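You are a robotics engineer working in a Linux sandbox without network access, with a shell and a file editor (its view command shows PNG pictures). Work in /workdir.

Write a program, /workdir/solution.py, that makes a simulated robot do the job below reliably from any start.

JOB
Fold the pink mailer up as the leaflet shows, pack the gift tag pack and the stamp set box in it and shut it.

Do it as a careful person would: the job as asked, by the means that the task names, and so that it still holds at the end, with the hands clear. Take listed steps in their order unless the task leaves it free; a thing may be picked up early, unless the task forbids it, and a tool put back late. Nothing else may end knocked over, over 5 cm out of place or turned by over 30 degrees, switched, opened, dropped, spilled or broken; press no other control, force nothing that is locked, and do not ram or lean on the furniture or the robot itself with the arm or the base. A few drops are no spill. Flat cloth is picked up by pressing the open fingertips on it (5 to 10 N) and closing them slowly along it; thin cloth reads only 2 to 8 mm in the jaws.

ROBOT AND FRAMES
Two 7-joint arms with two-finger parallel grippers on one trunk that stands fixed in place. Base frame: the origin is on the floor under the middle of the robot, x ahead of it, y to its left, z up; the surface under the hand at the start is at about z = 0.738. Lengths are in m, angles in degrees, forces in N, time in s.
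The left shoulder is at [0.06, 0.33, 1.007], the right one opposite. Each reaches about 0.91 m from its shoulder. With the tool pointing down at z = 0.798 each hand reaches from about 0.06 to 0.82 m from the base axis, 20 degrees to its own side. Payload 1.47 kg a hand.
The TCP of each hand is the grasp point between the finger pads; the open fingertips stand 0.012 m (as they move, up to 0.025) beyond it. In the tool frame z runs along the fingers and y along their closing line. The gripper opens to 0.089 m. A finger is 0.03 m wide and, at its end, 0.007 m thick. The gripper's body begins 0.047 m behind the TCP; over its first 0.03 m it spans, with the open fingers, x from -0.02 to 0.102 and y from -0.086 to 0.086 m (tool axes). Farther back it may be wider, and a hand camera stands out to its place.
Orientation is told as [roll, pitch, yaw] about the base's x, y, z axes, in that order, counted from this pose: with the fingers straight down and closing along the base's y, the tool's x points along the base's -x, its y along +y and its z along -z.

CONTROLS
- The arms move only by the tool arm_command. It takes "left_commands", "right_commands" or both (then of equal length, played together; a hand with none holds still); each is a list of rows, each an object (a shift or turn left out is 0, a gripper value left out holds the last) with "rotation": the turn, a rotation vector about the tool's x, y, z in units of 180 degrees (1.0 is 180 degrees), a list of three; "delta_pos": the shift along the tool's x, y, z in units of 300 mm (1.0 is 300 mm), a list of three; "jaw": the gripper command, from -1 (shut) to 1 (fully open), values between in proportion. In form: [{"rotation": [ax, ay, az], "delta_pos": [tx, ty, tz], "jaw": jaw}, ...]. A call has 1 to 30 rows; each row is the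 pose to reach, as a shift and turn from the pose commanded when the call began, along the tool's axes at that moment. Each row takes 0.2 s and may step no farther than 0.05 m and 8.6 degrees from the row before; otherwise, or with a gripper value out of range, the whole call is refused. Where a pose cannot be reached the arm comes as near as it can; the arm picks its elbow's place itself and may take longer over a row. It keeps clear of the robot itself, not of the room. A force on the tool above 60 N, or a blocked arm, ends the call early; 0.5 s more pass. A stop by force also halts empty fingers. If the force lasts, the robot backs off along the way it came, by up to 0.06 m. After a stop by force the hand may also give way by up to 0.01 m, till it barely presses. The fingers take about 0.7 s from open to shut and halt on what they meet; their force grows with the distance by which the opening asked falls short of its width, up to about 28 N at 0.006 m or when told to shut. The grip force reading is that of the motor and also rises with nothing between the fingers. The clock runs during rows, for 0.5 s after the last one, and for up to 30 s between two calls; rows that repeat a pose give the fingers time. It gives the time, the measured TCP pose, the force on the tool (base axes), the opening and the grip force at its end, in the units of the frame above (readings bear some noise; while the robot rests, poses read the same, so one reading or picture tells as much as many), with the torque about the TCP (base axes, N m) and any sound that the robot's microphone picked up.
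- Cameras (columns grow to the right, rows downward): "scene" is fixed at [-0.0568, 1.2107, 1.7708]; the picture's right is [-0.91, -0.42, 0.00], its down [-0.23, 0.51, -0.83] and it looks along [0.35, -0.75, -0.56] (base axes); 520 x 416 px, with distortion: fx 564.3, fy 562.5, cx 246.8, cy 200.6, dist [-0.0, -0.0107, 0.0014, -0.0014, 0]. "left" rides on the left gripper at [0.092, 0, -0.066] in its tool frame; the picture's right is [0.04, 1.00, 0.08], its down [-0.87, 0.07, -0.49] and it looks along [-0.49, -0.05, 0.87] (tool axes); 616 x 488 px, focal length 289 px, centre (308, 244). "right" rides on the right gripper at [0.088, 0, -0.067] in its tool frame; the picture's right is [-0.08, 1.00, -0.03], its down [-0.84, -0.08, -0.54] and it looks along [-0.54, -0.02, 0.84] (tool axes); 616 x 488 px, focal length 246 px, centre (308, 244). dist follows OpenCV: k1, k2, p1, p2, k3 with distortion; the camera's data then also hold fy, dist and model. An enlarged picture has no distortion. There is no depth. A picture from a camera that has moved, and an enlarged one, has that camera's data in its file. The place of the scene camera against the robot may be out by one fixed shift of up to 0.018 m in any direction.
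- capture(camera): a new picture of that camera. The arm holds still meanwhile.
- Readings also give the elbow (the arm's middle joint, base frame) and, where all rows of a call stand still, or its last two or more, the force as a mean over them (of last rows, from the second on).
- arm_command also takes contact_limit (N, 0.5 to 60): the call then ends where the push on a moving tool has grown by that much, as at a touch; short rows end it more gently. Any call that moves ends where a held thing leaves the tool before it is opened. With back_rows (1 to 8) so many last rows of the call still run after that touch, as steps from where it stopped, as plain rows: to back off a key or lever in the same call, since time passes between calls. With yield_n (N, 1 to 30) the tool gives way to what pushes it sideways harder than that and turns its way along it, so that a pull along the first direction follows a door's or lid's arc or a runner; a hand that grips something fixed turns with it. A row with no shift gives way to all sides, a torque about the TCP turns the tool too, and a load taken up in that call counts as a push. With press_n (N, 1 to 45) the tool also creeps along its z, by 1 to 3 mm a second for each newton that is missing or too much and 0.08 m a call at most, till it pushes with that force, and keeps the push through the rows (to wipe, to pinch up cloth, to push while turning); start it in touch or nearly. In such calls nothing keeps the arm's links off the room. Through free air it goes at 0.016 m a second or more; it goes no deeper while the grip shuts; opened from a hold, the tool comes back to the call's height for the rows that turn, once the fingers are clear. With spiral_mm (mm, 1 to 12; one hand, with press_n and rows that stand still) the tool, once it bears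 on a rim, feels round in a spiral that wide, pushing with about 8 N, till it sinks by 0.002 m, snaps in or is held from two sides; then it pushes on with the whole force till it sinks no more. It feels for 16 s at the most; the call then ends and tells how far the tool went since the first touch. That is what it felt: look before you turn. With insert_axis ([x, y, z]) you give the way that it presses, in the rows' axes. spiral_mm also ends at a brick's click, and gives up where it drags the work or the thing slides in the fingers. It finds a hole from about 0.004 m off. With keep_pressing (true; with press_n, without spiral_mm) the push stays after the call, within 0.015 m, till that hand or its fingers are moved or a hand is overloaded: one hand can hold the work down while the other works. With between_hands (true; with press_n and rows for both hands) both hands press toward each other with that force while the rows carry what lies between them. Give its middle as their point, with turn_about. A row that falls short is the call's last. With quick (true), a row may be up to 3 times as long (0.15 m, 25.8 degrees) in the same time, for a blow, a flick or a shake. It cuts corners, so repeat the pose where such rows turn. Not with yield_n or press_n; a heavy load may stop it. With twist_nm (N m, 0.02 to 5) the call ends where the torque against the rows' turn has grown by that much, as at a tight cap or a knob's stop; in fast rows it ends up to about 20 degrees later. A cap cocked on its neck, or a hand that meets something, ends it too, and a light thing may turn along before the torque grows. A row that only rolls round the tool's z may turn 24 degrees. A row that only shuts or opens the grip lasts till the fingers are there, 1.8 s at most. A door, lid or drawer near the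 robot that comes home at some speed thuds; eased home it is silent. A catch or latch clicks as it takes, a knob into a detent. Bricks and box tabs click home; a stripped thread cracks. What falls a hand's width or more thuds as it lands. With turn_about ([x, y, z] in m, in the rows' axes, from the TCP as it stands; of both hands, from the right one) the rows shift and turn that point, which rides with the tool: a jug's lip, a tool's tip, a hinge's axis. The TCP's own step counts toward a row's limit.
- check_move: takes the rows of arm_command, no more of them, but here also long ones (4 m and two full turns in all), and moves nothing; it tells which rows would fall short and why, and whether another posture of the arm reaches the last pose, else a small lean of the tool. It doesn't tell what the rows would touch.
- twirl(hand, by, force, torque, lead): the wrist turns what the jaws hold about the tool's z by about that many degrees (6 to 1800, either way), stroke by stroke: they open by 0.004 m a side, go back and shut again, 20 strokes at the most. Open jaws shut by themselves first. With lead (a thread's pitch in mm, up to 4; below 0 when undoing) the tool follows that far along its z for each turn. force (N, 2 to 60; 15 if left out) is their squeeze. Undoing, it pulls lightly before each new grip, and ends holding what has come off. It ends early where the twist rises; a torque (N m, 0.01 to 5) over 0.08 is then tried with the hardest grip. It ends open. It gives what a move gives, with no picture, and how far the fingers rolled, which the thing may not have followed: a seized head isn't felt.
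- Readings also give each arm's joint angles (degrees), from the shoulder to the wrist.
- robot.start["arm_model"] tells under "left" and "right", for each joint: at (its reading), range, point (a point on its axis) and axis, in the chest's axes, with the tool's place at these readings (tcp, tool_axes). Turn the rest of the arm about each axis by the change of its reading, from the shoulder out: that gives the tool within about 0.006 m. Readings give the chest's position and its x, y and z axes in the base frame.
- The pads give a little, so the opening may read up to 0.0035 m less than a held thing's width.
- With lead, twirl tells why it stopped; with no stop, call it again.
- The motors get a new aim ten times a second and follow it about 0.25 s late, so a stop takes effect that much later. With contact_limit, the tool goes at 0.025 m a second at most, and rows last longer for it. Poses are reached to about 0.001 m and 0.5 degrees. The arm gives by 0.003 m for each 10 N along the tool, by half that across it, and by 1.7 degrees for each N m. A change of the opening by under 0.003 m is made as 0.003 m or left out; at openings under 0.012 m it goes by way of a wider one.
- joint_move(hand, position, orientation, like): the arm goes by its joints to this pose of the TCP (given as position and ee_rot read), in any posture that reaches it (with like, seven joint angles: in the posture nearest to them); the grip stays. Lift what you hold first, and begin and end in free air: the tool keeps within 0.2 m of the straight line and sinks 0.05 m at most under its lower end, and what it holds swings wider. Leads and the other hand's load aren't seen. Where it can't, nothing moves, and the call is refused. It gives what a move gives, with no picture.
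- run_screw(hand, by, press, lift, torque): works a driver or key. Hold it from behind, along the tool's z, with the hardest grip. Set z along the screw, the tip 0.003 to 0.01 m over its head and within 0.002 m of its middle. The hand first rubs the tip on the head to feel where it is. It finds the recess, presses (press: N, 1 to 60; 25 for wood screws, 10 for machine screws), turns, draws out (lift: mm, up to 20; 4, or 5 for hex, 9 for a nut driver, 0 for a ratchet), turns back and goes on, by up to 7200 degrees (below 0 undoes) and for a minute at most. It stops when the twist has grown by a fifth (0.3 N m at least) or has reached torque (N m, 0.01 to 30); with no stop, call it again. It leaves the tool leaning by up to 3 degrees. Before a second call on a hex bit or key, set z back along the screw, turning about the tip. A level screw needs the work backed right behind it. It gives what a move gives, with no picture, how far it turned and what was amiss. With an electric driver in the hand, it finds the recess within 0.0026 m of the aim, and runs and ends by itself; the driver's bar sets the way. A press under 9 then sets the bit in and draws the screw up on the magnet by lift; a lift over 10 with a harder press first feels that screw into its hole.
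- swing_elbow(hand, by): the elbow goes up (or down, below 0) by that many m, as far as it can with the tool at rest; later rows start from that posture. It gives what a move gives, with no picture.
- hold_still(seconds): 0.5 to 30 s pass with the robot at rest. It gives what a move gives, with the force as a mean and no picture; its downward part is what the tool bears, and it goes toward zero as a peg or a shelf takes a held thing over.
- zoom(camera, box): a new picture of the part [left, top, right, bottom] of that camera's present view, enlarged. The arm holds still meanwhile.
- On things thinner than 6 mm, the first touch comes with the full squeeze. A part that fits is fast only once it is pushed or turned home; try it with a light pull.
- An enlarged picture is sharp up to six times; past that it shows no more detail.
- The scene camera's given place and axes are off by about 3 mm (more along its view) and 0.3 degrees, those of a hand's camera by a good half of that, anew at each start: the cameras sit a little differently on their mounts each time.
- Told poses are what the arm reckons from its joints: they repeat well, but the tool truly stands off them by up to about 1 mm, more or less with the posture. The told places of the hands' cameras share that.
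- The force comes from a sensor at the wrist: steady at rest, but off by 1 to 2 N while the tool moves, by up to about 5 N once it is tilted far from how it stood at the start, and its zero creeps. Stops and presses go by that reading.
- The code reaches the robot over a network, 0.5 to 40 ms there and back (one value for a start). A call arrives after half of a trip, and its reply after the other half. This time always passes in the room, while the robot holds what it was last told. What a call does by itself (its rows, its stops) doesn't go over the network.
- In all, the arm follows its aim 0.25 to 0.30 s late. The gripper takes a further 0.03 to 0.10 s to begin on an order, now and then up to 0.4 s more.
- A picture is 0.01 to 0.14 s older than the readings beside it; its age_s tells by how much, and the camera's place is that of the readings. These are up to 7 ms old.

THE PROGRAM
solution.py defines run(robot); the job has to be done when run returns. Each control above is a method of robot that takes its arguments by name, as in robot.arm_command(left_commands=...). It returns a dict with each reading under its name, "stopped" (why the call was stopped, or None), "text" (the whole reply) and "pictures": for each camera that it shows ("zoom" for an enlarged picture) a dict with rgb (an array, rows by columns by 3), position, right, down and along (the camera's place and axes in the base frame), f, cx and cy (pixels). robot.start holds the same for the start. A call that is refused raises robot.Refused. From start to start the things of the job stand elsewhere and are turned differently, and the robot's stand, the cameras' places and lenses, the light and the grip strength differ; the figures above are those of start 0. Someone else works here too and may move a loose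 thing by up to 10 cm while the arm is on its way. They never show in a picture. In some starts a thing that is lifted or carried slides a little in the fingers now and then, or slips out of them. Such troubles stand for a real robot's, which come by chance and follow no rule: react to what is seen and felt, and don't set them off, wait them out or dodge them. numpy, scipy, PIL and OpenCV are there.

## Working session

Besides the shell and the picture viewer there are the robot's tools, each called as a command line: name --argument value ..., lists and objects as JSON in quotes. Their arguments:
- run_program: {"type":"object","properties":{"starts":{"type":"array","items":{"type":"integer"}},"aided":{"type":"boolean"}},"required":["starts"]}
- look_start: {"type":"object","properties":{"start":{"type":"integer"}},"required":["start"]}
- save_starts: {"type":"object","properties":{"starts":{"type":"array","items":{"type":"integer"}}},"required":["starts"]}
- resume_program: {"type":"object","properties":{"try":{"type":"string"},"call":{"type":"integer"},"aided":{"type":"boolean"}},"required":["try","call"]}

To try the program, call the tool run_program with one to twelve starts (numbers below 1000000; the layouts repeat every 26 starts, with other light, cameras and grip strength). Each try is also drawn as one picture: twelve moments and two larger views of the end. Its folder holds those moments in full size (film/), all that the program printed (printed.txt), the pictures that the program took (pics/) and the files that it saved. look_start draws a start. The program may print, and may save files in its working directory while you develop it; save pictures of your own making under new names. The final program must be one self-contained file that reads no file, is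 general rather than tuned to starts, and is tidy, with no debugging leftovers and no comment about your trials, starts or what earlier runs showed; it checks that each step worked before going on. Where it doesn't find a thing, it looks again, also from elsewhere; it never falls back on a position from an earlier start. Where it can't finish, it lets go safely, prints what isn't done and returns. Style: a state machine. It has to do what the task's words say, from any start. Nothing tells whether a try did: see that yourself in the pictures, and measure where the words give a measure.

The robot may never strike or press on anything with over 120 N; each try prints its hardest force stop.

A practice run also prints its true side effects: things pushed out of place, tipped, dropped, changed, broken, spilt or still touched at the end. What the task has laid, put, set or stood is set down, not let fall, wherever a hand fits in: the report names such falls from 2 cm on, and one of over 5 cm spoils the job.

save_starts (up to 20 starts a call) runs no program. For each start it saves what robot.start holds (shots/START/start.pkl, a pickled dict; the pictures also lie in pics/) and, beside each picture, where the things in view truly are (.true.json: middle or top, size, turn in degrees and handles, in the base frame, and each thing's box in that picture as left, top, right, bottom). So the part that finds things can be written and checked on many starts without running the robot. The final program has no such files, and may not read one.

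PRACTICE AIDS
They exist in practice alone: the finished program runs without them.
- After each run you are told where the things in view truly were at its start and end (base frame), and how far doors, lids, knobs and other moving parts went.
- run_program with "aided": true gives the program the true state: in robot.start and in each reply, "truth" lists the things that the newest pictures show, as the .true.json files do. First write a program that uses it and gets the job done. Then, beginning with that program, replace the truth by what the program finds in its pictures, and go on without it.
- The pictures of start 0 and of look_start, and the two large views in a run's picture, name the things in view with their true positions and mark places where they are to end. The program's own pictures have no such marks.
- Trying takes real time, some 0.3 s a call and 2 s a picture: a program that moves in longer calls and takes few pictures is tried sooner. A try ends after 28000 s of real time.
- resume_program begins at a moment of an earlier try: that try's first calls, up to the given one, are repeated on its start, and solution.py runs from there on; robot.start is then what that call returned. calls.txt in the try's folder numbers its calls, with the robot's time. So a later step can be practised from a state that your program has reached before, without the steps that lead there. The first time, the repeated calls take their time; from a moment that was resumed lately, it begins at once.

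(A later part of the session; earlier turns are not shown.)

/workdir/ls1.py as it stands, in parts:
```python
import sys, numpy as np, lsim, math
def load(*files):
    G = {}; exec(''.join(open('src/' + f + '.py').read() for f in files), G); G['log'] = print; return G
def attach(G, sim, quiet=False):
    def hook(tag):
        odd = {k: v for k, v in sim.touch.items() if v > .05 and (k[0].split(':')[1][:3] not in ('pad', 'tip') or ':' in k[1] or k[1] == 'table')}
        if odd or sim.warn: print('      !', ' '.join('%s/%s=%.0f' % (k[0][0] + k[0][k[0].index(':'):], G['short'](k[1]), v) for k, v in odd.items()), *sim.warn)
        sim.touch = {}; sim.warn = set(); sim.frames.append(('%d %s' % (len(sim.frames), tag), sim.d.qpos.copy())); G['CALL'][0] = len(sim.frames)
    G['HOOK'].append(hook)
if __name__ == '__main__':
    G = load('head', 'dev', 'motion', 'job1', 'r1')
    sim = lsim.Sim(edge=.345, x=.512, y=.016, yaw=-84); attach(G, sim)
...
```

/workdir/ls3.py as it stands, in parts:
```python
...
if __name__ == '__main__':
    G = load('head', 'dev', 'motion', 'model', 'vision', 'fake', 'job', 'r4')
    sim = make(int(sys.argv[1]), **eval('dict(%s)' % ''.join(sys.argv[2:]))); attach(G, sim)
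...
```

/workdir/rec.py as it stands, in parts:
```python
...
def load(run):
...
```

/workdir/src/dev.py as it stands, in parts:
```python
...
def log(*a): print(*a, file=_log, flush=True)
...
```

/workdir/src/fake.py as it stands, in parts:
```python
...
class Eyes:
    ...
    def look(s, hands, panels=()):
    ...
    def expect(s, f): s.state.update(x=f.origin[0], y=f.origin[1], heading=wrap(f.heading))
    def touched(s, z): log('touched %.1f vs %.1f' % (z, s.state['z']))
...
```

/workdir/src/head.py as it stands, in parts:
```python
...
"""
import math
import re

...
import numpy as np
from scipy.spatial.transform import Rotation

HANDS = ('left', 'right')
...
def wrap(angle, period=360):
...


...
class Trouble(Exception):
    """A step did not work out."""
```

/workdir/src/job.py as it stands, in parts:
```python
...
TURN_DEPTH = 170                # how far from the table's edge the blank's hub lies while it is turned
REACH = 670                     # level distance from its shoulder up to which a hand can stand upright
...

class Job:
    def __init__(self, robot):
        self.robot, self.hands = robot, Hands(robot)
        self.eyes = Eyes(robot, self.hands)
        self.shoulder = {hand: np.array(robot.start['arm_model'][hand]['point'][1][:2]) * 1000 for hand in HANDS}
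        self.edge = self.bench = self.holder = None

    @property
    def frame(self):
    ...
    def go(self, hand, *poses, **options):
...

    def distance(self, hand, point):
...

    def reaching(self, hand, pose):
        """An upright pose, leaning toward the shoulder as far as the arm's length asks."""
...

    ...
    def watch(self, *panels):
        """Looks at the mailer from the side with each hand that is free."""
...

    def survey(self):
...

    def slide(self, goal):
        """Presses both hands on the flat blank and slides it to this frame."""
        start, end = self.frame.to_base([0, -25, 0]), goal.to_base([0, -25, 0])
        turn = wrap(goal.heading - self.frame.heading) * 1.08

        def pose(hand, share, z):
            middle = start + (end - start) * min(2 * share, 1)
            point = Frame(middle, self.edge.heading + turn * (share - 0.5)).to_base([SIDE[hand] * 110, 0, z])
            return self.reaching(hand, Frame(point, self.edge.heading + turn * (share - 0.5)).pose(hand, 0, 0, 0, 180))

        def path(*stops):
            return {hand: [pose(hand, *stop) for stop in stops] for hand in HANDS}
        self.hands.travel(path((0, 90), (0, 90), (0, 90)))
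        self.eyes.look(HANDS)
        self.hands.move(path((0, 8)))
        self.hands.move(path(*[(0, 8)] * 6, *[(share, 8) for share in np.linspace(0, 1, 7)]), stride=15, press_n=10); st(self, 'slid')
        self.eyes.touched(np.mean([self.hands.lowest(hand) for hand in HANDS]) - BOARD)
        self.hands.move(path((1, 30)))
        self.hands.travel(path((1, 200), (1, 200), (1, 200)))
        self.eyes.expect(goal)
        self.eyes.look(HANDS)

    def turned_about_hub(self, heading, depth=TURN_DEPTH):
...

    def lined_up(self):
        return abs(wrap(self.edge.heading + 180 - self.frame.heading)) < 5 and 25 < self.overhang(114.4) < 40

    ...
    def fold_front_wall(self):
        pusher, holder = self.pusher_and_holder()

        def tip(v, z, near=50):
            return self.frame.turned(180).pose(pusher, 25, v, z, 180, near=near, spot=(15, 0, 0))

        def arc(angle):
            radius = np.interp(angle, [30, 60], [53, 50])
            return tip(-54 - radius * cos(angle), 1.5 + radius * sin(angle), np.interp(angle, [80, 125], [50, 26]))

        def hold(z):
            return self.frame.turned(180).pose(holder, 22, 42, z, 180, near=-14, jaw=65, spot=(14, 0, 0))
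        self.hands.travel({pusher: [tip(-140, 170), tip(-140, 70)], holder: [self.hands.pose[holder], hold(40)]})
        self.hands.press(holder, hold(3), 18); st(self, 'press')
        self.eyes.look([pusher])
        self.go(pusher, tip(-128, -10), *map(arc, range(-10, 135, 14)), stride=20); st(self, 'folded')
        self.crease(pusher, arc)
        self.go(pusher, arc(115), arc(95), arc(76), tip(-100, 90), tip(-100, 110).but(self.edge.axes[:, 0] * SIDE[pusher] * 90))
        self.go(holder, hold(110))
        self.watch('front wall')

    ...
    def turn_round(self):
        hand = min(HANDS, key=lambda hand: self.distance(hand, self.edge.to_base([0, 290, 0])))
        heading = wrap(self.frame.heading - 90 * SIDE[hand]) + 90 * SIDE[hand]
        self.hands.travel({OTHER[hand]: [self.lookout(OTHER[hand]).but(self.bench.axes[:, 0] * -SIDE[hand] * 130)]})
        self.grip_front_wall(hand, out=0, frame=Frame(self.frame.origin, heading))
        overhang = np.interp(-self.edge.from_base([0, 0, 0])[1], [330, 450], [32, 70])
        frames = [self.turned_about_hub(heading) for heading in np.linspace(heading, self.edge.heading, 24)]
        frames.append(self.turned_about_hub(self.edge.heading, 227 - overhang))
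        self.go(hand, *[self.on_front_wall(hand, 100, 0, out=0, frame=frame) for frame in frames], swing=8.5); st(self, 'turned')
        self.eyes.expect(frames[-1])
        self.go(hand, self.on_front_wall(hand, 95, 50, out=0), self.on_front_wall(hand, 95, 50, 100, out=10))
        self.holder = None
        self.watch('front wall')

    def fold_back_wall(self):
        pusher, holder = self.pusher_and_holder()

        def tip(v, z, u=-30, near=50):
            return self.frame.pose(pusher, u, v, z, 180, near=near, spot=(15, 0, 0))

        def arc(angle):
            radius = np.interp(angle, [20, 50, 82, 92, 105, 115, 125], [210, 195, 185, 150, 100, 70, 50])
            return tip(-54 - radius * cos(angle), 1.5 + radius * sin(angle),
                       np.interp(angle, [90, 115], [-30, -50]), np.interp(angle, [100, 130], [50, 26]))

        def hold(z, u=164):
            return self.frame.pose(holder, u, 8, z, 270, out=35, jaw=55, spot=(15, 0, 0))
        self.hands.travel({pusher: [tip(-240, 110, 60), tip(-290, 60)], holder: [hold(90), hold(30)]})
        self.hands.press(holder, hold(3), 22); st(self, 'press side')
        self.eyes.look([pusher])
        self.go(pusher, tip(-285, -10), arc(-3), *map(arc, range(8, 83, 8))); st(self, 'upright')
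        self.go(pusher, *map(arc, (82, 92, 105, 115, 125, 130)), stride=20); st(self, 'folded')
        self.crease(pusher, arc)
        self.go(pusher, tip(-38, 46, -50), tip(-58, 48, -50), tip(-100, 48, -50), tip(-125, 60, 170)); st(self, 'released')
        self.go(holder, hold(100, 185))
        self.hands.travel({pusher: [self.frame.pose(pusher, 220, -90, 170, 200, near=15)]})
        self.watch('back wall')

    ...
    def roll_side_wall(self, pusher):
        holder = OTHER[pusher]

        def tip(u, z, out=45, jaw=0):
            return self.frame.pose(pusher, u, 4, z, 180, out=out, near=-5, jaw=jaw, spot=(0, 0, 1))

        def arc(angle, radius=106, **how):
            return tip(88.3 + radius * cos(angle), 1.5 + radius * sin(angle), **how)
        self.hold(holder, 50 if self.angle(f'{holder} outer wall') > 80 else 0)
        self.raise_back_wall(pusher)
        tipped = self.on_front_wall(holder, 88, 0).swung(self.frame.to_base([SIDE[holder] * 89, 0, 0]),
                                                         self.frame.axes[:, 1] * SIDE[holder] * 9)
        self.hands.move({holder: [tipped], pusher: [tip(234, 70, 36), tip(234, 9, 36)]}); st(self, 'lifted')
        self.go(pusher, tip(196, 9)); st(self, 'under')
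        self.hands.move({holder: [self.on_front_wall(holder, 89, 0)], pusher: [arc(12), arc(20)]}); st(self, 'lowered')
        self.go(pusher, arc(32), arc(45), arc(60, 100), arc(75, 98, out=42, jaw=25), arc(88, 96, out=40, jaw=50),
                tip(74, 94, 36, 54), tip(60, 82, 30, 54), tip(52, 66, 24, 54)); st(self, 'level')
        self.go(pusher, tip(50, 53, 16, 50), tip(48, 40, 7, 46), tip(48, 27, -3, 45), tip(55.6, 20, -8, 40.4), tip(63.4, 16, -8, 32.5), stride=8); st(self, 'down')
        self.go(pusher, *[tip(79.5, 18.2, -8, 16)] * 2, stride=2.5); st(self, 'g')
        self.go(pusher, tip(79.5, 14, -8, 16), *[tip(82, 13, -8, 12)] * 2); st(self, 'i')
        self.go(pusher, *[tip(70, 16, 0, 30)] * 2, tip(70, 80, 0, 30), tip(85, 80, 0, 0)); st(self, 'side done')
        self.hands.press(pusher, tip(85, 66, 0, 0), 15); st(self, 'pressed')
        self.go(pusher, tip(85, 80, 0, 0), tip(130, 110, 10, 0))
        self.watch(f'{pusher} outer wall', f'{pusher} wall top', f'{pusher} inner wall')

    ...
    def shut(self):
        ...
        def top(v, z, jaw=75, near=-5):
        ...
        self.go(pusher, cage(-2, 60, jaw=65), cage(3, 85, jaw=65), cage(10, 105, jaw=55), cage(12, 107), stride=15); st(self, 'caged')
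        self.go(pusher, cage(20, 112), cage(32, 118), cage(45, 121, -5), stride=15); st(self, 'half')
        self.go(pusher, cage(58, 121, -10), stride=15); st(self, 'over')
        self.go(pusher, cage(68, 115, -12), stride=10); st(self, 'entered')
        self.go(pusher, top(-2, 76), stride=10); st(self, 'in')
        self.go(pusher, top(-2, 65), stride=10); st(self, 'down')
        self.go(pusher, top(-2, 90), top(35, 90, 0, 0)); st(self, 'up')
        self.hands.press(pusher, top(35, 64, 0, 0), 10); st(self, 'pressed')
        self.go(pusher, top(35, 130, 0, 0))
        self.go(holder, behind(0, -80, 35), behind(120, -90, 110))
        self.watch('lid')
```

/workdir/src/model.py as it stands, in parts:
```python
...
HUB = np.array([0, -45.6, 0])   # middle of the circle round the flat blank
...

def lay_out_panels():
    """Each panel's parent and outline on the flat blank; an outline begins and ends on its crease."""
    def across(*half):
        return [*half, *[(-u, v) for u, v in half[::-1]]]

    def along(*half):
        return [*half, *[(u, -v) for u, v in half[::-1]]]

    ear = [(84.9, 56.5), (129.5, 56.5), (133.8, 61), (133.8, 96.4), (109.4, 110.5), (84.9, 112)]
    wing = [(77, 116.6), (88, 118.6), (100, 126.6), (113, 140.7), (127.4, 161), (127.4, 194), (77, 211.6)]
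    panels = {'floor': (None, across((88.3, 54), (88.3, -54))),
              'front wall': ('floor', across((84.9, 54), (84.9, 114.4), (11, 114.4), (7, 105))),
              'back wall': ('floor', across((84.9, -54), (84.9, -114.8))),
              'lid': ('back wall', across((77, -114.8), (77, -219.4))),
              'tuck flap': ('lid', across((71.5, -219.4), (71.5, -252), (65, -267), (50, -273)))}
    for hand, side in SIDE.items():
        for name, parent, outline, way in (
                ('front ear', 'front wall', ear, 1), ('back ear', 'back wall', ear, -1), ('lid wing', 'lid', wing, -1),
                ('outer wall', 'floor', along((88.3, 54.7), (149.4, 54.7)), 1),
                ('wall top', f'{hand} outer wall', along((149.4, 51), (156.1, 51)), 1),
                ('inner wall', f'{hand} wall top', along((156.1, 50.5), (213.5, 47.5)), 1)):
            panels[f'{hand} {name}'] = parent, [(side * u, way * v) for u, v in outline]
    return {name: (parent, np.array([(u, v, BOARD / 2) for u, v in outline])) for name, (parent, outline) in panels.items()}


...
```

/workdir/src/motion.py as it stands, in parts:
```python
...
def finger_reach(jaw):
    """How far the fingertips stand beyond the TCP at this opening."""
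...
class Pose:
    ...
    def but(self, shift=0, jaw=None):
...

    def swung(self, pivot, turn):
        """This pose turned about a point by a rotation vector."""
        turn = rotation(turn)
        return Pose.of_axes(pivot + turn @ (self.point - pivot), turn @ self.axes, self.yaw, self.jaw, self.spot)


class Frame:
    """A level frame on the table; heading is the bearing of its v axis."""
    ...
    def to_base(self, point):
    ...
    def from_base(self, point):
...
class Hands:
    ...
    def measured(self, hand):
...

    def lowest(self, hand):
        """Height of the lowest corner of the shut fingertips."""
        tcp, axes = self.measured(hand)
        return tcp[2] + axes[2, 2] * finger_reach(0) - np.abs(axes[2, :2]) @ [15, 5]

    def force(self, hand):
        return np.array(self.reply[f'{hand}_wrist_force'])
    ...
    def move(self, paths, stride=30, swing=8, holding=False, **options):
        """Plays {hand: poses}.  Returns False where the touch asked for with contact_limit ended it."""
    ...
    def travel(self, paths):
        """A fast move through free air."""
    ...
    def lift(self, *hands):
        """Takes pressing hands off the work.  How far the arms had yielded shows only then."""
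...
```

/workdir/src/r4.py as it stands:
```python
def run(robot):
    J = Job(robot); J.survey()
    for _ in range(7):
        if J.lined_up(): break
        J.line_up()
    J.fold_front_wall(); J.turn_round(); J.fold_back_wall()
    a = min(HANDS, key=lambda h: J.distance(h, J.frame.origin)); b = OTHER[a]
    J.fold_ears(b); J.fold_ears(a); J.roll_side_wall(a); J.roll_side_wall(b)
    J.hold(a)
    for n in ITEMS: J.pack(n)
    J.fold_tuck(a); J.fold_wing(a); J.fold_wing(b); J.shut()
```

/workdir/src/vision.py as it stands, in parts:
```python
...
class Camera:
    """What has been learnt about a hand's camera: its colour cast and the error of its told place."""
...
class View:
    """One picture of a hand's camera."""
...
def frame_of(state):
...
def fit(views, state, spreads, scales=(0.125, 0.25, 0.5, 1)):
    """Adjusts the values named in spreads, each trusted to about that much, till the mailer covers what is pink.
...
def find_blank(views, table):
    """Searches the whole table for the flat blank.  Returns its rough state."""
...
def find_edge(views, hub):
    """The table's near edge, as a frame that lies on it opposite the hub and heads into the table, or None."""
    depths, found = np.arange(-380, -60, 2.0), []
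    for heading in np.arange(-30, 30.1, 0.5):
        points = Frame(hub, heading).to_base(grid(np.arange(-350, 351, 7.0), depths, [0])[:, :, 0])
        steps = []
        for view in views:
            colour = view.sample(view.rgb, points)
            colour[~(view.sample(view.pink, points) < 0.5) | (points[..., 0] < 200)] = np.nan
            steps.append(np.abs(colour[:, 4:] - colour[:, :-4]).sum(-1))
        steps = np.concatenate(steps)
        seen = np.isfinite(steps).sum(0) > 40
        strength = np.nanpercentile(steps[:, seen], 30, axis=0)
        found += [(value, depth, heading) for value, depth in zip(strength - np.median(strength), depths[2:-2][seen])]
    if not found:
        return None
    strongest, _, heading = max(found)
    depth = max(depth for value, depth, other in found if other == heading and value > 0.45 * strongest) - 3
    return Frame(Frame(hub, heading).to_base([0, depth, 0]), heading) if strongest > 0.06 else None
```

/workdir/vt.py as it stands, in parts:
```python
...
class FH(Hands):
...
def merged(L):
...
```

```bash
cd /workdir
python3 - <<'E'
s=open('src/model.py').read()
s=s.replace('''

def lay_out_panels():''','''

# The flat blank's inner corners, each with the outward normals of its two edges.
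NOTCHES = [(np.array([side * u, v, 0]), np.array(normals) * [side, 1]) for side in (-1, 1) for u, v, normals in (
    (133.8, 54.7, [(1, 0), (0, 1)]), (133.8, -54.7, [(1, 0), (0, -1)]),
    (94.5, -119, [(0.5, -0.87), (0.77, 0.64)]), (71.5, -213.5, [(1, 0), (0.33, -0.94)]))]


def lay_out_panels():''',1)
open('src/model.py','w').write(s)
s=open('src/head.py').read()
s=s.replace("import math\n","import itertools\nimport math\n").replace("from scipy.spatial","from scipy.optimize import nnls\nfrom scipy.spatial")
open('src/head.py','w').write(s)
s=open('src/vision.py').read()
s=s.replace("(points[..., 0] < 200)] = np.nan","(colour[..., 1] < 0.45)] = np.nan")
s=s.replace('''    if not found:
        return None
    strongest, _, heading = max(found)
    depth = max(depth for value, depth, other in found if other == heading and value > 0.45 * strongest) - 3
    return Frame(Frame(hub, heading).to_base([0, depth, 0]), heading) if strongest > 0.06 else None
''','''    edge, found = None, [line for line in found if line[0] > 0.06]
    while found:
        strength, depth, heading = max(found)
        edge = Frame(Frame(hub, heading).to_base([0, depth, 0]), heading)
        found = [line for line in found if line[0] > 0.3 * strength and line[1] > depth + 14]
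    return edge
''').replace("np.arange(-380, -60, 2.0)","np.arange(-380, -90, 2.0)")
open('src/vision.py','w').write(s)
s=open('src/motion.py').read()
s=s.replace('''    def swung(self''','''    def footprint(self):
        """The shut fingertips' lowest corners, from the pose's point."""
        corners = np.array([(x, y, 0) for x in (-15.5, 15.5) for y in (-6, 6)]) @ self.axes.T
        return corners[corners[:, 2] < corners[:, 2].min() + 3]

    def swung(self''')
s=s.replace('''    def lowest(self, hand):
        """Height of the lowest corner of the shut fingertips."""
        tcp, axes = self.measured(hand)
        return tcp[2] + axes[2, 2] * finger_reach(0) - np.abs(axes[2, :2]) @ [15, 5]

''','')
open('src/motion.py','w').write(s)
s=open('src/job.py').read()
a=s.index("    def slide(self, goal):"); b=s.index("    def lined_up(self):")
s=s[:a]+'''    def in_notch(self, hand, notch, frames, gap, height=0):
        """Poses that keep the shut fingertips in a notch of the flat blank as it passes through these frames."""
        farthest = max((frame.to_base(notch[0]) for frame in frames), key=lambda point: self.distance(hand, point))
        pose = self.reaching(hand, Frame(farthest, self.edge.heading).pose(hand, 0, 0, 0, 270))
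        foot, poses = pose.footprint(), []
        for frame in frames:
            normals = notch[1] @ frame.axes[:2, :2].T
            offset = np.linalg.solve(normals, gap - (foot[:, :2] @ normals.T).min(0))
            poses.append(pose.but(frame.to_base(notch[0]) - farthest + [*offset, height - foot[:, 2].min()]))
        return poses

    def choose_notches(self, frames):
        """A notch for each hand from which the two can push the blank through these frames, or None."""
        radius, choices = 130, []
        shift = frames[-1].to_base(HUB) - frames[0].to_base(HUB)
        turn = math.radians(frames[-1].heading - frames[0].heading) * radius
        for pair in itertools.permutations(NOTCHES, 2):
            tracks = np.array([[frame.to_base(corner + [*normals.sum(0) * 14, 0]) for frame in frames]
                               for corner, normals in pair])
            left, right = self.edge.from_base(tracks)
            far = max(self.distance(hand, point) for hand, track in zip(HANDS, tracks) for point in track)
            pushes = np.array([[-u, -v, np.cross([u, v, 0], corner - HUB)[2] / radius]
                               for corner, normals in pair for u, v in normals]).T
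            loads = [np.r_[(shift @ frame.axes)[:2], turn] for frame in (frames[0], frames[-1])]
            unmet = max(nnls(pushes, load / np.linalg.norm(load))[1] for load in loads)
            apart = (right - left)[:, 0].min()
            if unmet < 0.25 and apart > 130 and min(*left[:, 1], *right[:, 1]) > 30 and far < REACH + 120:
                choices.append((1000 * unmet + max(far, REACH) - apart / 4, len(choices), dict(zip(HANDS, pair))))
        return min(choices)[2] if choices else None

    def slide(self, turn, depth):
        """Pushes the flat blank by its edges, as far as one stroke goes toward this turn and depth of its hub."""
        start, end = self.frame.to_base(HUB), self.edge.to_base([0, depth, 0])
        for part in np.linspace(1, 0.1, 10):
            frames = [about_hub(start + (end - start) * share, self.frame.heading + turn * share)
                      for share in np.linspace(0, part, 9)]
            notches = self.choose_notches(frames)
            if notches:
                break
        else:
            raise Trouble('the hands cannot reach round the blank')

        def paths(gap, height):
            return {hand: self.in_notch(hand, notches[hand], frames, gap, height) for hand in HANDS}
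        self.hands.travel({hand: path[:1] * 3 for hand, path in paths(8, 110).items()})
        self.eyes.look(HANDS)
        self.hands.move({hand: path[:1] for hand, path in paths(8, 6).items()})
        self.hands.move({hand: [self.hands.pose[hand]] * 6 + path + path[-1:] for hand, path in paths(1, 6).items()},
                        stride=20, press_n=4); st(self, 'slid %.0f/%.0f %s' % (turn * part, turn, [n[0][:2] for n in notches.values()]))
        self.eyes.touched(np.mean([pose.point[2] + pose.footprint()[:, 2].min() for pose in self.hands.pose.values()]))
        self.hands.lift(*HANDS)
        self.eyes.expect(frames[-1])
        self.watch(); log('   off', frames[-1].from_base(self.frame.origin), wrap(self.frame.heading - frames[-1].heading))

    def overhang(self, v):
        return -self.edge.from_base(self.frame.to_base([0, v, 0]))[1]

    def line_up(self):
        turn = wrap(self.edge.heading + 180 - self.frame.heading)
        if abs(turn) < 15:
            self.slide(turn, 125)
        elif np.linalg.norm(self.edge.from_base(self.frame.to_base(HUB))[:2] - [0, TURN_DEPTH]) > 20:
            self.slide(0, TURN_DEPTH)
        else:
            self.slide(turn, TURN_DEPTH)

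'''+s[b:]
s=s.replace('''class Job:''','''def about_hub(hub, heading):
    return Frame(Frame(hub, heading).to_base(-HUB), heading)


class Job:''')
s=s.replace("frames = [self.turned_about_hub(heading) for heading in np.linspace(heading, self.edge.heading, 24)]","frames = [about_hub(self.edge.to_base([0, TURN_DEPTH, 0]), heading) for heading in np.linspace(heading, self.edge.heading, 24)]")
s=s.replace("frames.append(self.turned_about_hub(self.edge.heading, 227 - overhang))","frames.append(about_hub(self.edge.to_base([0, 227 - overhang, 0]), self.edge.heading))")
s=s.replace("        self.go(holder, hold(110))","        self.hands.lift(holder)\n        self.go(holder, hold(110))").replace("        self.go(holder, hold(100, 185))","        self.hands.lift(holder)\n        self.go(holder, hold(100, 185))")
s=s.replace("self.go(pusher, tip(85, 80, 0, 0), tip(130, 110, 10, 0))","self.hands.lift(pusher)\n        self.go(pusher, tip(130, 110, 10, 0))").replace("        self.go(pusher, top(35, 130, 0, 0))","        self.hands.lift(pusher)\n        self.go(pusher, top(35, 130, 0, 0))")
s=s.replace("hold(3), 18)","hold(3), 24)")
open('src/job.py','w').write(s)
E
cat > /tmp/t2.py <<'E'
exec(open('/workdir/vt.py').read())
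for run in ('030_start6','030_start10','030_start1','031_start6','031_start10','031_start1'):
    L=merged(load(run)); cams={h:Camera(h) for h in HANDS}
    V=[View(p,cams[k],FH(r)) for n,r in L[:4] if n=='capture' for k,p in r['pictures'].items()]
    st=fit(V,find_blank(V,742),dict(x=30,y=30,z=15,heading=10)); e=find_edge(V,frame_of(st).to_base(HUB)); print(run,e.origin,e.heading)
E
python3 /tmp/t2.py
cat > src/r5.py <<'E'
def run(robot):
    J = Job(robot); J.survey()
    for _ in range(8):
        if J.lined_up(): break
        J.line_up()
E
sed -i "s/'job', 'r4')/'job', __import__('os').environ.get('R', 'r4'))/" ls3.py
for s in 10 1 5; do R=r5 python3 ls3.py $s mut=.6,muf=.6 2>&1 | grep -v "look\|touched" | sed 's/array//g' | cut -c1-190; done
```

```text
030_start6 [270.5 161.2 740.5] 15.0
030_start10 [429.1 113.  741.1] 9.0
030_start1 [318.1 -51.3 737.7] -12.0
031_start6 [267.6 155.9 740.5] 16.0
031_start10 [428.6 113.1 740.9] 9.0
031_start1 [322.7 -50.  737.9] -12.5
edge [428.6 113.  744.8] 9
#0 11s slid 0/0 [([ -71.5, -213.5]), ([133.8,  54.7])] L:F(-1 1 4)e(0 0 0) R:F(-2 3 5)e(0 0 0) M(644 120 746) -24 t0
      ! l:tipa/table=20 l:tipb/table=18 r:tipa/table=21
   off [0.6 5.  0. ] -0.6999999999999886
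#1 20s slid -44/-147 [([ -71.5, -213.5]), ([133.8,  54.7])] L:F(-1 -3 4)e(0 0 0) R:F(2 2 4)e(0 0 0) M(609 97 746) -65 t0
      ! l:tipa/table=25 l:tipb/table=43 r:tipa/table=21 r:tipb/table=42
   off [ 6.6 -3.7  0. ] 2.3899999999999864
Traceback (most recent call last):
  File "/workdir/ls3.py", line 11, in <module>
    try: G['run'](sim)
         ~~~~~~~~^^^^^
  File "<string>", line 889, in run
  File "<string>", line 649, in line_up
  File "<string>", line 625, in slide
Trouble: the hands cannot reach round the blank
edge [318.2 -51.9 744.8] -12
#0 11s slid 0/0 [([  71.5, -213.5]), ([-133.8,   54.7])] L:F(1 2 4)e(0 0 0) R:F(4 -3 4)e(0 0 0) M(486 -129 746) -103 t0
      ! r:tipa/table=30 r:tipb/table=24 l:tipa/table=30 l:tipb/table=21
   off [ 9.8 -3.1  0. ] -8.699999999999989
#1 22s slid -83/-83 [([  94.5, -119. ]), ([-133.8,   54.7])] L:F(-1 1 3)e(0 0 0) R:F(2 -1 4)e(0 0 0) M(453 -76 748) 172 t2 bw=2
      ! l:tipa/table=35 l:tipb/table=45 r:tipa/table=38 r:tipb/table=41
   off [  4.8 -13.    0. ] 3.6000000000000227
#2 31s slid -4/-4 [([133.8, -54.7]), ([-133.8,  -54.7])] L:F(-0 2 4)e(0 0 0) R:F(-0 2 4)e(0 0 0) M(399 -68 747) 168 t0 lid=1
      ! l:tipa/table=22 l:tipb/table=20 r:tipa/table=19 r:tipb/table=23
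   off [ 1.1 -2.8  0. ] 0.0
edge [ 371.  -142.   744.8] -10
#0 11s slid 0/0 [([  71.5, -213.5]), ([-133.8,   54.7])] L:F(1 3 4)e(0 0 0) R:F(4 -1 4)e(0 0 0) M(522 -211 746) -126 t0
      ! l:tipa/table=22 l:tipb/table=20 r:tipa/table=22 r:tipb/table=23
   off [-7.2 -4.   0. ] -2.1999999999999886
#1 22s slid -64/-64 [([133.8, -54.7]), ([-133.8,   54.7])] L:F(-4 1 5)e(0 0 0) R:F(2 -3 4)e(0 0 0) M(493 -164 746) 172 t0
      ! l:tipa/table=29 l:tipb/table=24 r:tipa/table=39 r:tipb/table=35
   off [0.2 0.6 0. ] 1.2999999999999545
#2 31s slid -1/-1 [([133.8, -54.7]), ([-133.8,  -54.7])] L:F(-0 2 4)e(0 0 0) R:F(-0 2 4)e(0 0 0) M(453 -156 746) 170 t0
      ! r:tipa/table=17 r:tipb/table=15 l:tipa/table=16 l:tipb/table=14
   off [ 0.5 -2.8  0. ] 0.0
```

```bash
cd /workdir && python3 - <<'E'
s=open('src/model.py').read()
s=s.replace("(71.5, -213.5, [(1, 0), (0.33, -0.94)]))]","(71.5, -213.5, [(1, 0), (0.33, -0.94)]),\n    (65, 113, [(0.26, 0.97), (-0.26, 0.97)]))]")
s=s.replace("# The flat blank's inner corners, each with the outward normals of its two edges.","# Where a fingertip can push the flat blank: its inner corners, each with the outward normals of its two edges,\n# and the front wall's edge, where friction allows a little slant.")
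open('src/model.py','w').write(s)
s=open('src/job.py').read()
s=s.replace("*right[:, 1]) > 30","*right[:, 1]) > 24")
open('src/job.py','w').write(s)
E
cat > /tmp/t3.py <<'E'
import sys; sys.path.insert(0,'/workdir')
from ls1 import *
G=load('head','dev','motion','model','vision','fake','job'); globals().update(G)
J=Job.__new__(Job); J.shoulder={'left':np.array([60,330.]),'right':np.array([60,-330.])}
import collections; rng=np.random.default_rng(0); C=collections.Counter()
for k in range(150):
    d=rng.uniform(290,460); h=rng.uniform(-15,15); lat=rng.uniform(-110,110); dep=rng.uniform(190,260); hd=h0=rng.uniform(-180,180)
    J.edge=Frame(Frame([0,0,0],h).to_base([lat,d,0]),h); hub=J.edge.to_base([0,dep,0]); hist=[]
    for n in range(10):
        turn=wrap(h+180-hd); e=J.edge.from_base(hub)
        if abs(turn)<5 and abs(e[1]-125)<8: break
        turn,depth=(turn,125) if abs(turn)<15 else (0,170) if np.linalg.norm(e[:2]-[0,170])>20 else (turn,170)
        end=J.edge.to_base([0,depth,0])
        for part in np.linspace(1,.1,10):
            fr=[about_hub(hub+(end-hub)*s,hd+turn*s) for s in np.linspace(0,part,9)]
            if J.choose_notches(fr): break
        else: n='fail'; print('fail',round(d),round(h),round(lat),round(dep),round(wrap(h0-h)),round(wrap(hd-h)),hist,round(turn),e); break
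        hub=fr[-1].to_base(HUB)+np.r_[rng.normal(0,4,2),0]; hd=fr[-1].heading+rng.normal(0,2); hist.append((round(turn*part),round(part,1)))
    C[n]+=1
print(C)
E
time python3 /tmp/t3.py | sed 's/np.float64//g'
```

```text
Counter({3: 64, 4: 64, 1: 15, 5: 7})
real	0m22.203s
user	0m22.090s
sys	0m0.153s
```

```bash
cd /workdir && for s in 10; do R=r5 python3 ls3.py $s mut=.6,muf=.6 2>&1 | grep -v "look\|touched\|table" | sed 's/array//g' | cut -c1-190; done; ./mk.sh "src/head.py src/dev.py src/motion.py src/model.py src/vision.py src/fake.py src/job.py src/r4.py"
```

```text
edge [428.6 113.  744.8] 9
#0 11s slid 0/0 [([ -71.5, -213.5]), ([133.8,  54.7])] L:F(-1 1 4)e(0 0 0) R:F(-2 3 5)e(0 0 0) M(644 120 746) -24 t0
   off [0.6 5.  0. ] -0.6999999999999886
#1 22s slid -74/-147 [([-133.8,  -54.7]), ([ 65, 113])] L:F(-1 -1 4)e(0 0 0) R:F(0 2 5)e(0 0 0) M(630 104 746) -39 t0
   off [-35.3 -14.9   0. ] 57.94999999999999
#2 32s slid -53/-132 [([-133.8,  -54.7]), ([ 65, 113])] L:F(-1 -2 3)e(0 0 0) R:F(-0 2 4)e(0 0 0) M(598 90 746) -91 t0
   off [-3.7 -0.2  0. ] 0.4399999999999977
#3 43s slid -79/-79 [([  71.5, -213.5]), ([-133.8,   54.7])] L:F(-1 2 3)e(0 0 0) R:F(2 -1 4)e(0 -0 0) M(548 98 746) -163 t0
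   off [-33.2   9.4   0. ] 8.099999999999966
#4 52s slid -8/-8 [([133.8, -54.7]), ([-133.8,  -54.7])] L:F(2 1 4)e(0 0 0) R:F(2 2 4)e(0 0 0) M(511 124 746) -171 t0
   off [-1.2 -2.8  0. ] 2.842170943040401e-14
```

run_program --starts '[6,10,1]' --aided true

```text
start 6: the program ran to its end; ended at 23 s after 20 calls; force stops 1, the hardest at 60 N; side effects: swap box left back ear is still touched; picture: runs/034_start6/film.png
truly, at the start (base frame, m): pink mailer middle [0.48, 0.185, 0.739], turned -28.0 degrees; gift tag pack middle [0.38, 0.506, 0.746], turned 77.0 degrees; pink mailer inside top [0.482, 0.188, 0.741], turned -28.0 degrees; stamp set box middle [0.528, -0.073, 0.746], turned -127.0 degrees; pink mailer right front ear middle [0.537, 0.06, 0.739], turned to -0.0 degrees (shut 90.0, open 0.0); pink mailer left lid wing middle [0.472, 0.38, 0.739], turned to 0.0 degrees (shut 90.0, open 0.0); pink mailer left back ear middle [0.423, 0.309, 0.739], turned to 0.0 degrees (shut 90.0, open 0.0); pink mailer front wall middle [0.44, 0.111, 0.739], turned to 0.0 degrees (shut 90.0, open 0.0); pink mailer lid middle [0.559, 0.333, 0.739], turned to -0.0 degrees (shut 90.0, open 0.0); pink mailer back wall middle [0.52, 0.259, 0.739], turned to -0.0 degrees (shut 90.0, open 0.0); pink mailer left outer wall middle [0.375, 0.241, 0.739], turned to -0.0 degrees (shut 90.0, open 0.0); pink mailer left wall top middle [0.345, 0.257, 0.739], turned to 0.0 degrees (shut 90.0, open 0.0); pink mailer tuck flap middle [0.596, 0.402, 0.739], turned to -0.0 degrees (shut 90.0, open 0.0); pink mailer left inner wall middle [0.316, 0.273, 0.739], turned to 0.0 degrees (shut 90.0, open 0.0); pink mailer right outer wall middle [0.585, 0.129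, 0.739], turned to -0.0 degrees (shut 90.0, open 0.0); pink mailer right wall top middle [0.615, 0.113, 0.739], turned to 0.0 degrees (shut 90.0, open 0.0)
truly, at the end (base frame, m): pink mailer middle [0.408, 0.165, 0.739], turned -33.0 degrees; gift tag pack middle [0.38, 0.506, 0.746], turned 77.0 degrees; pink mailer inside top [0.41, 0.169, 0.741], turned -33.0 degrees; stamp set box middle [0.528, -0.073, 0.746], turned -127.0 degrees; pink mailer left back ear middle [0.363, 0.295, 0.739], turned to -0.0 degrees (shut 90.0, open 0.0); pink mailer right front ear middle [0.453, 0.036, 0.739], turned to 0.5 degrees (shut 90.0, open 0.0); pink mailer right wall top middle [0.535, 0.081, 0.739], turned to 0.1 degrees (shut 90.0, open 0.0); pink mailer left wall top middle [0.28, 0.25, 0.739], turned to -0.0 degrees (shut 90.0, open 0.0); pink mailer right outer wall middle [0.507, 0.1, 0.739], turned to -0.0 degrees (shut 90.0, open 0.0); pink mailer right inner wall middle [0.563, 0.063, 0.739], turned to 0.0 degrees (shut 90.0, open 0.0); pink mailer left outer wall middle [0.308, 0.231, 0.739], turned to 0.1 degrees (shut 90.0, open 0.0); pink mailer left inner wall middle [0.252, 0.268, 0.739], turned to -0.0 degrees (shut 90.0, open 0.0); pink mailer left lid wing middle [0.417, 0.36, 0.739], turned to -0.0 degrees (shut 90.0, open 0.0); pink mailer back wall middle [0.454, 0.236, 0.739], turned to 0.0 degrees (shut 90.0, open 0.0); pink mailer front wall middle [0.361, 0.095, 0.739], turned to 0.0 degrees (shut 90.0, open 0.0); pink mailer right back ear middle [0.544, 0.175, 0.739], turned to 0.0 degrees (shut 90.0, open 0.0)
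truly, parts that move: pink mailer right front ear turns from 90 (shut) to 0 (open) degrees: -0 at the start, -0 to 0.6 on the way, 0.5 at the end; pink mailer left lid wing turns from 90 (shut) to 0 (open) degrees: 0 at the start, 0 to 0 on the way, -0 at the end; pink mailer left back ear turns from 90 (shut) to 0 (open) degrees: 0 at the start, 0 to 0 on the way, -0 at the end; pink mailer front wall turns from 90 (shut) to 0 (open) degrees: 0 at the start, 0 to 0 on the way, 0 at the end; pink mailer lid turns from 90 (shut) to 0 (open) degrees: -0 at the start, -0 to 0.1 on the way, 0.1 at the end; pink mailer back wall turns from 90 (shut) to 0 (open) degrees: -0 at the start, -0.1 to -0 on the way, 0 at the end; pink mailer left outer wall turns from 90 (shut) to 0 (open) degrees: -0 at the start, -0 to 0.1 on the way, 0.1 at the end; pink mailer left wall top turns from 90 (shut) to 0 (open) degrees: 0 at the start, 0 to 0 on the way, -0 at the end

start 10: the program ran to its end; ended at 78 s after 70 calls; force stops 0; side effects: none; picture: runs/034_start10/film.png
truly, at the start (base frame, m): pink mailer middle [0.684, 0.129, 0.742], turned 67.0 degrees; gift tag pack middle [0.649, -0.167, 0.748], turned 44.0 degrees; pink mailer inside top [0.68, 0.13, 0.743], turned 67.0 degrees; stamp set box middle [0.543, 0.376, 0.749], turned -17.0 degrees; pink mailer tuck flap middle [0.457, 0.224, 0.742], turned to -0.0 degrees (shut 90.0, open 0.0); glue bottle middle [0.584, -0.387, 0.828], turned -172.0 degrees; pink mailer lid middle [0.53, 0.193, 0.742], turned to -0.0 degrees (shut 90.0, open 0.0); pink mailer right lid wing middle [0.568, 0.285, 0.742], turned to 0.0 degrees (shut 90.0, open 0.0); pink mailer left lid wing middle [0.491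, 0.102, 0.742], turned to 0.0 degrees (shut 90.0, open 0.0); pink mailer back wall middle [0.606, 0.161, 0.742], turned to -0.0 degrees (shut 90.0, open 0.0); pink mailer right back ear middle [0.65, 0.261, 0.742], turned to 0.0 degrees (shut 90.0, open 0.0)
truly, at the end (base frame, m): pink mailer middle [0.588, 0.091, 0.758], turned -1.0 degrees; gift tag pack middle [0.65, -0.172, 0.748], turned 45.0 degrees; pink mailer inside top [0.588, 0.095, 0.76], turned -1.0 degrees; stamp set box middle [0.557, 0.406, 0.749], turned -2.0 degrees; pink mailer front wall middle [0.587, 0.008, 0.746], turned to 1.4 degrees (shut 90.0, open 0.0); pink mailer left front ear middle [0.479, 0.01, 0.747], turned to 1.0 degrees (shut 90.0, open 0.0); pink mailer left outer wall middle [0.47, 0.093, 0.754], turned to -7.6 degrees (shut 90.0, open 0.0); pink mailer back wall middle [0.589, 0.175, 0.765], turned to -11.5 degrees (shut 90.0, open 0.0); pink mailer left wall top middle [0.436, 0.094, 0.75], turned to 1.3 degrees (shut 90.0, open 0.0); pink mailer left back ear middle [0.48, 0.175, 0.765], turned to -0.0 degrees (shut 90.0, open 0.0); pink mailer right front ear middle [0.696, 0.008, 0.746], turned to 1.2 degrees (shut 90.0, open 0.0); pink mailer right outer wall middle [0.707, 0.09, 0.758], turned to -0.3 degrees (shut 90.0, open 0.0); pink mailer left inner wall middle [0.403, 0.095, 0.747], turned to 1.3 degrees (shut 90.0, open 0.0); pink mailer right back ear middle [0.698, 0.173, 0.765], turned to -0.0 degrees (shut 90.0, open 0.0); pink mailer right wall top middle [0.741, 0.09, 0.757], turned to 0.4 degrees (shut 90.0, open 0.0); pink mailer lid middle [0.59, 0.258, 0.756], turned to -5.5 degrees (shut 90.0, open 0.0)
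truly, parts that move: pink mailer tuck flap turns from 90 (shut) to 0 (open) degrees: -0 at the start, -0.9 to 3.5 on the way, 1.6 at the end; pink mailer lid turns from 90 (shut) to 0 (open) degrees: -0 at the start, -30.9 to 1.8 on the way, -5.5 at the end; pink mailer right lid wing turns from 90 (shut) to 0 (open) degrees: 0 at the start, -0.7 to 0.7 on the way, -0.4 at the end; pink mailer left lid wing turns from 90 (shut) to 0 (open) degrees: 0 at the start, 0 to 0 on the way, -0 at the end; pink mailer back wall turns from 90 (shut) to 0 (open) degrees: -0 at the start, -35.7 to -0 on the way, -11.5 at the end; pink mailer right back ear turns from 90 (shut) to 0 (open) degrees: 0 at the start, -0.4 to 0 on the way, -0 at the end; pink mailer left back ear turns from 90 (shut) to 0 (open) degrees: 0 at the start, 0 to 0 on the way, -0 at the end; pink mailer left inner wall turns from 90 (shut) to 0 (open) degrees: 0 at the start, 0 to 4.2 on the way, 1.3 at the end

start 1: the program ran to its end; ended at 46 s after 38 calls; force stops 0; side effects: swap box is still touched; picture: runs/034_start1/film.png
truly, at the start (base frame, m): pink mailer middle [0.556, -0.149, 0.74], turned -10.0 degrees; gift tag pack middle [0.514, 0.158, 0.748], turned -67.0 degrees; pink mailer inside top [0.557, -0.145, 0.742], turned -10.0 degrees; stamp set box middle [0.399, -0.398, 0.748], turned 104.0 degrees; pink mailer tuck flap middle [0.599, 0.094, 0.74], turned to -0.0 degrees (shut 90.0, open 0.0); pink mailer left lid wing middle [0.487, 0.034, 0.74], turned to 0.0 degrees (shut 90.0, open 0.0); pink mailer lid middle [0.585, 0.016, 0.74], turned to -0.0 degrees (shut 90.0, open 0.0); pink mailer left front ear middle [0.435, -0.212, 0.74], turned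 to -0.0 degrees (shut 90.0, open 0.0); pink mailer back wall middle [0.571, -0.065, 0.74], turned to -0.0 degrees (shut 90.0, open 0.0); pink mailer left back ear middle [0.464, -0.048, 0.74], turned to 0.0 degrees (shut 90.0, open 0.0); pink mailer right lid wing middle [0.683, 0.0, 0.74], turned to 0.0 degrees (shut 90.0, open 0.0); pink mailer front wall middle [0.542, -0.232, 0.74], turned to 0.0 degrees (shut 90.0, open 0.0); glue bottle middle [0.512, -0.55, 0.826], turned -128.0 degrees; pink mailer left outer wall middle [0.439, -0.128, 0.74], turned to -0.0 degrees (shut 90.0, open 0.0); pink mailer right back ear middle [0.678, -0.085, 0.74], turned to 0.0 degrees (shut 90.0, open 0.0); pink mailer left wall top middle [0.406, -0.122, 0.74], turned to 0.0 degrees (shut 90.0, open 0.0)
truly, at the end (base frame, m): pink mailer middle [0.397, -0.066, 0.74], turned -102.0 degrees; gift tag pack middle [0.504, 0.177, 0.748], turned -84.0 degrees; pink mailer inside top [0.401, -0.067, 0.742], turned -102.0 degrees; pink mailer back wall middle [0.48, -0.085, 0.741], turned to 0.0 degrees (shut 90.0, open 0.0); pink mailer front wall middle [0.315, -0.048, 0.741], turned to 0.1 degrees (shut 90.0, open 0.0); pink mailer left front ear middle [0.34, 0.058, 0.741], turned to 0.4 degrees (shut 90.0, open 0.0); pink mailer right back ear middle [0.455, -0.19, 0.741], turned to 0.0 degrees (shut 90.0, open 0.0); pink mailer right outer wall middle [0.372, -0.183, 0.741], turned to 0.0 degrees (shut 90.0, open 0.0); pink mailer lid middle [0.561, -0.102, 0.741], turned to -0.0 degrees (shut 90.0, open 0.0); pink mailer right wall top middle [0.365, -0.216, 0.741], turned to 0.1 degrees (shut 90.0, open 0.0); pink mailer left back ear middle [0.502, 0.022, 0.741], turned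 to 0.0 degrees (shut 90.0, open 0.0); pink mailer right front ear middle [0.293, -0.155, 0.741], turned to 0.0 degrees (shut 90.0, open 0.0); pink mailer left outer wall middle [0.423, 0.05, 0.741], turned to 0.0 degrees (shut 90.0, open 0.0); pink mailer right lid wing middle [0.54, -0.2, 0.741], turned to 0.0 degrees (shut 90.0, open 0.0); pink mailer right inner wall middle [0.357, -0.248, 0.741], turned to 0.1 degrees (shut 90.0, open 0.0); pink mailer left wall top middle [0.43, 0.083, 0.741], turned to 0.0 degrees (shut 90.0, open 0.0)
truly, parts that move: pink mailer tuck flap turns from 90 (shut) to 0 (open) degrees: -0 at the start, -0 to -0 on the way, -0 at the end; pink mailer left lid wing turns from 90 (shut) to 0 (open) degrees: 0 at the start, 0 to 0.4 on the way, 0 at the end; pink mailer lid turns from 90 (shut) to 0 (open) degrees: -0 at the start, -0 to -0 on the way, -0 at the end; pink mailer left front ear turns from 90 (shut) to 0 (open) degrees: -0 at the start, -0 to 0.4 on the way, 0.4 at the end; pink mailer back wall turns from 90 (shut) to 0 (open) degrees: -0 at the start, -0 to -0 on the way, 0 at the end; pink mailer left back ear turns from 90 (shut) to 0 (open) degrees: 0 at the start, 0 to 0.4 on the way, 0 at the end; pink mailer right lid wing turns from 90 (shut) to 0 (open) degrees: 0 at the start, 0 to 0 on the way, 0 at the end; pink mailer front wall turns from 90 (shut) to 0 (open) degrees: 0 at the start, 0 to 0.4 on the way, 0.1 at the end
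```

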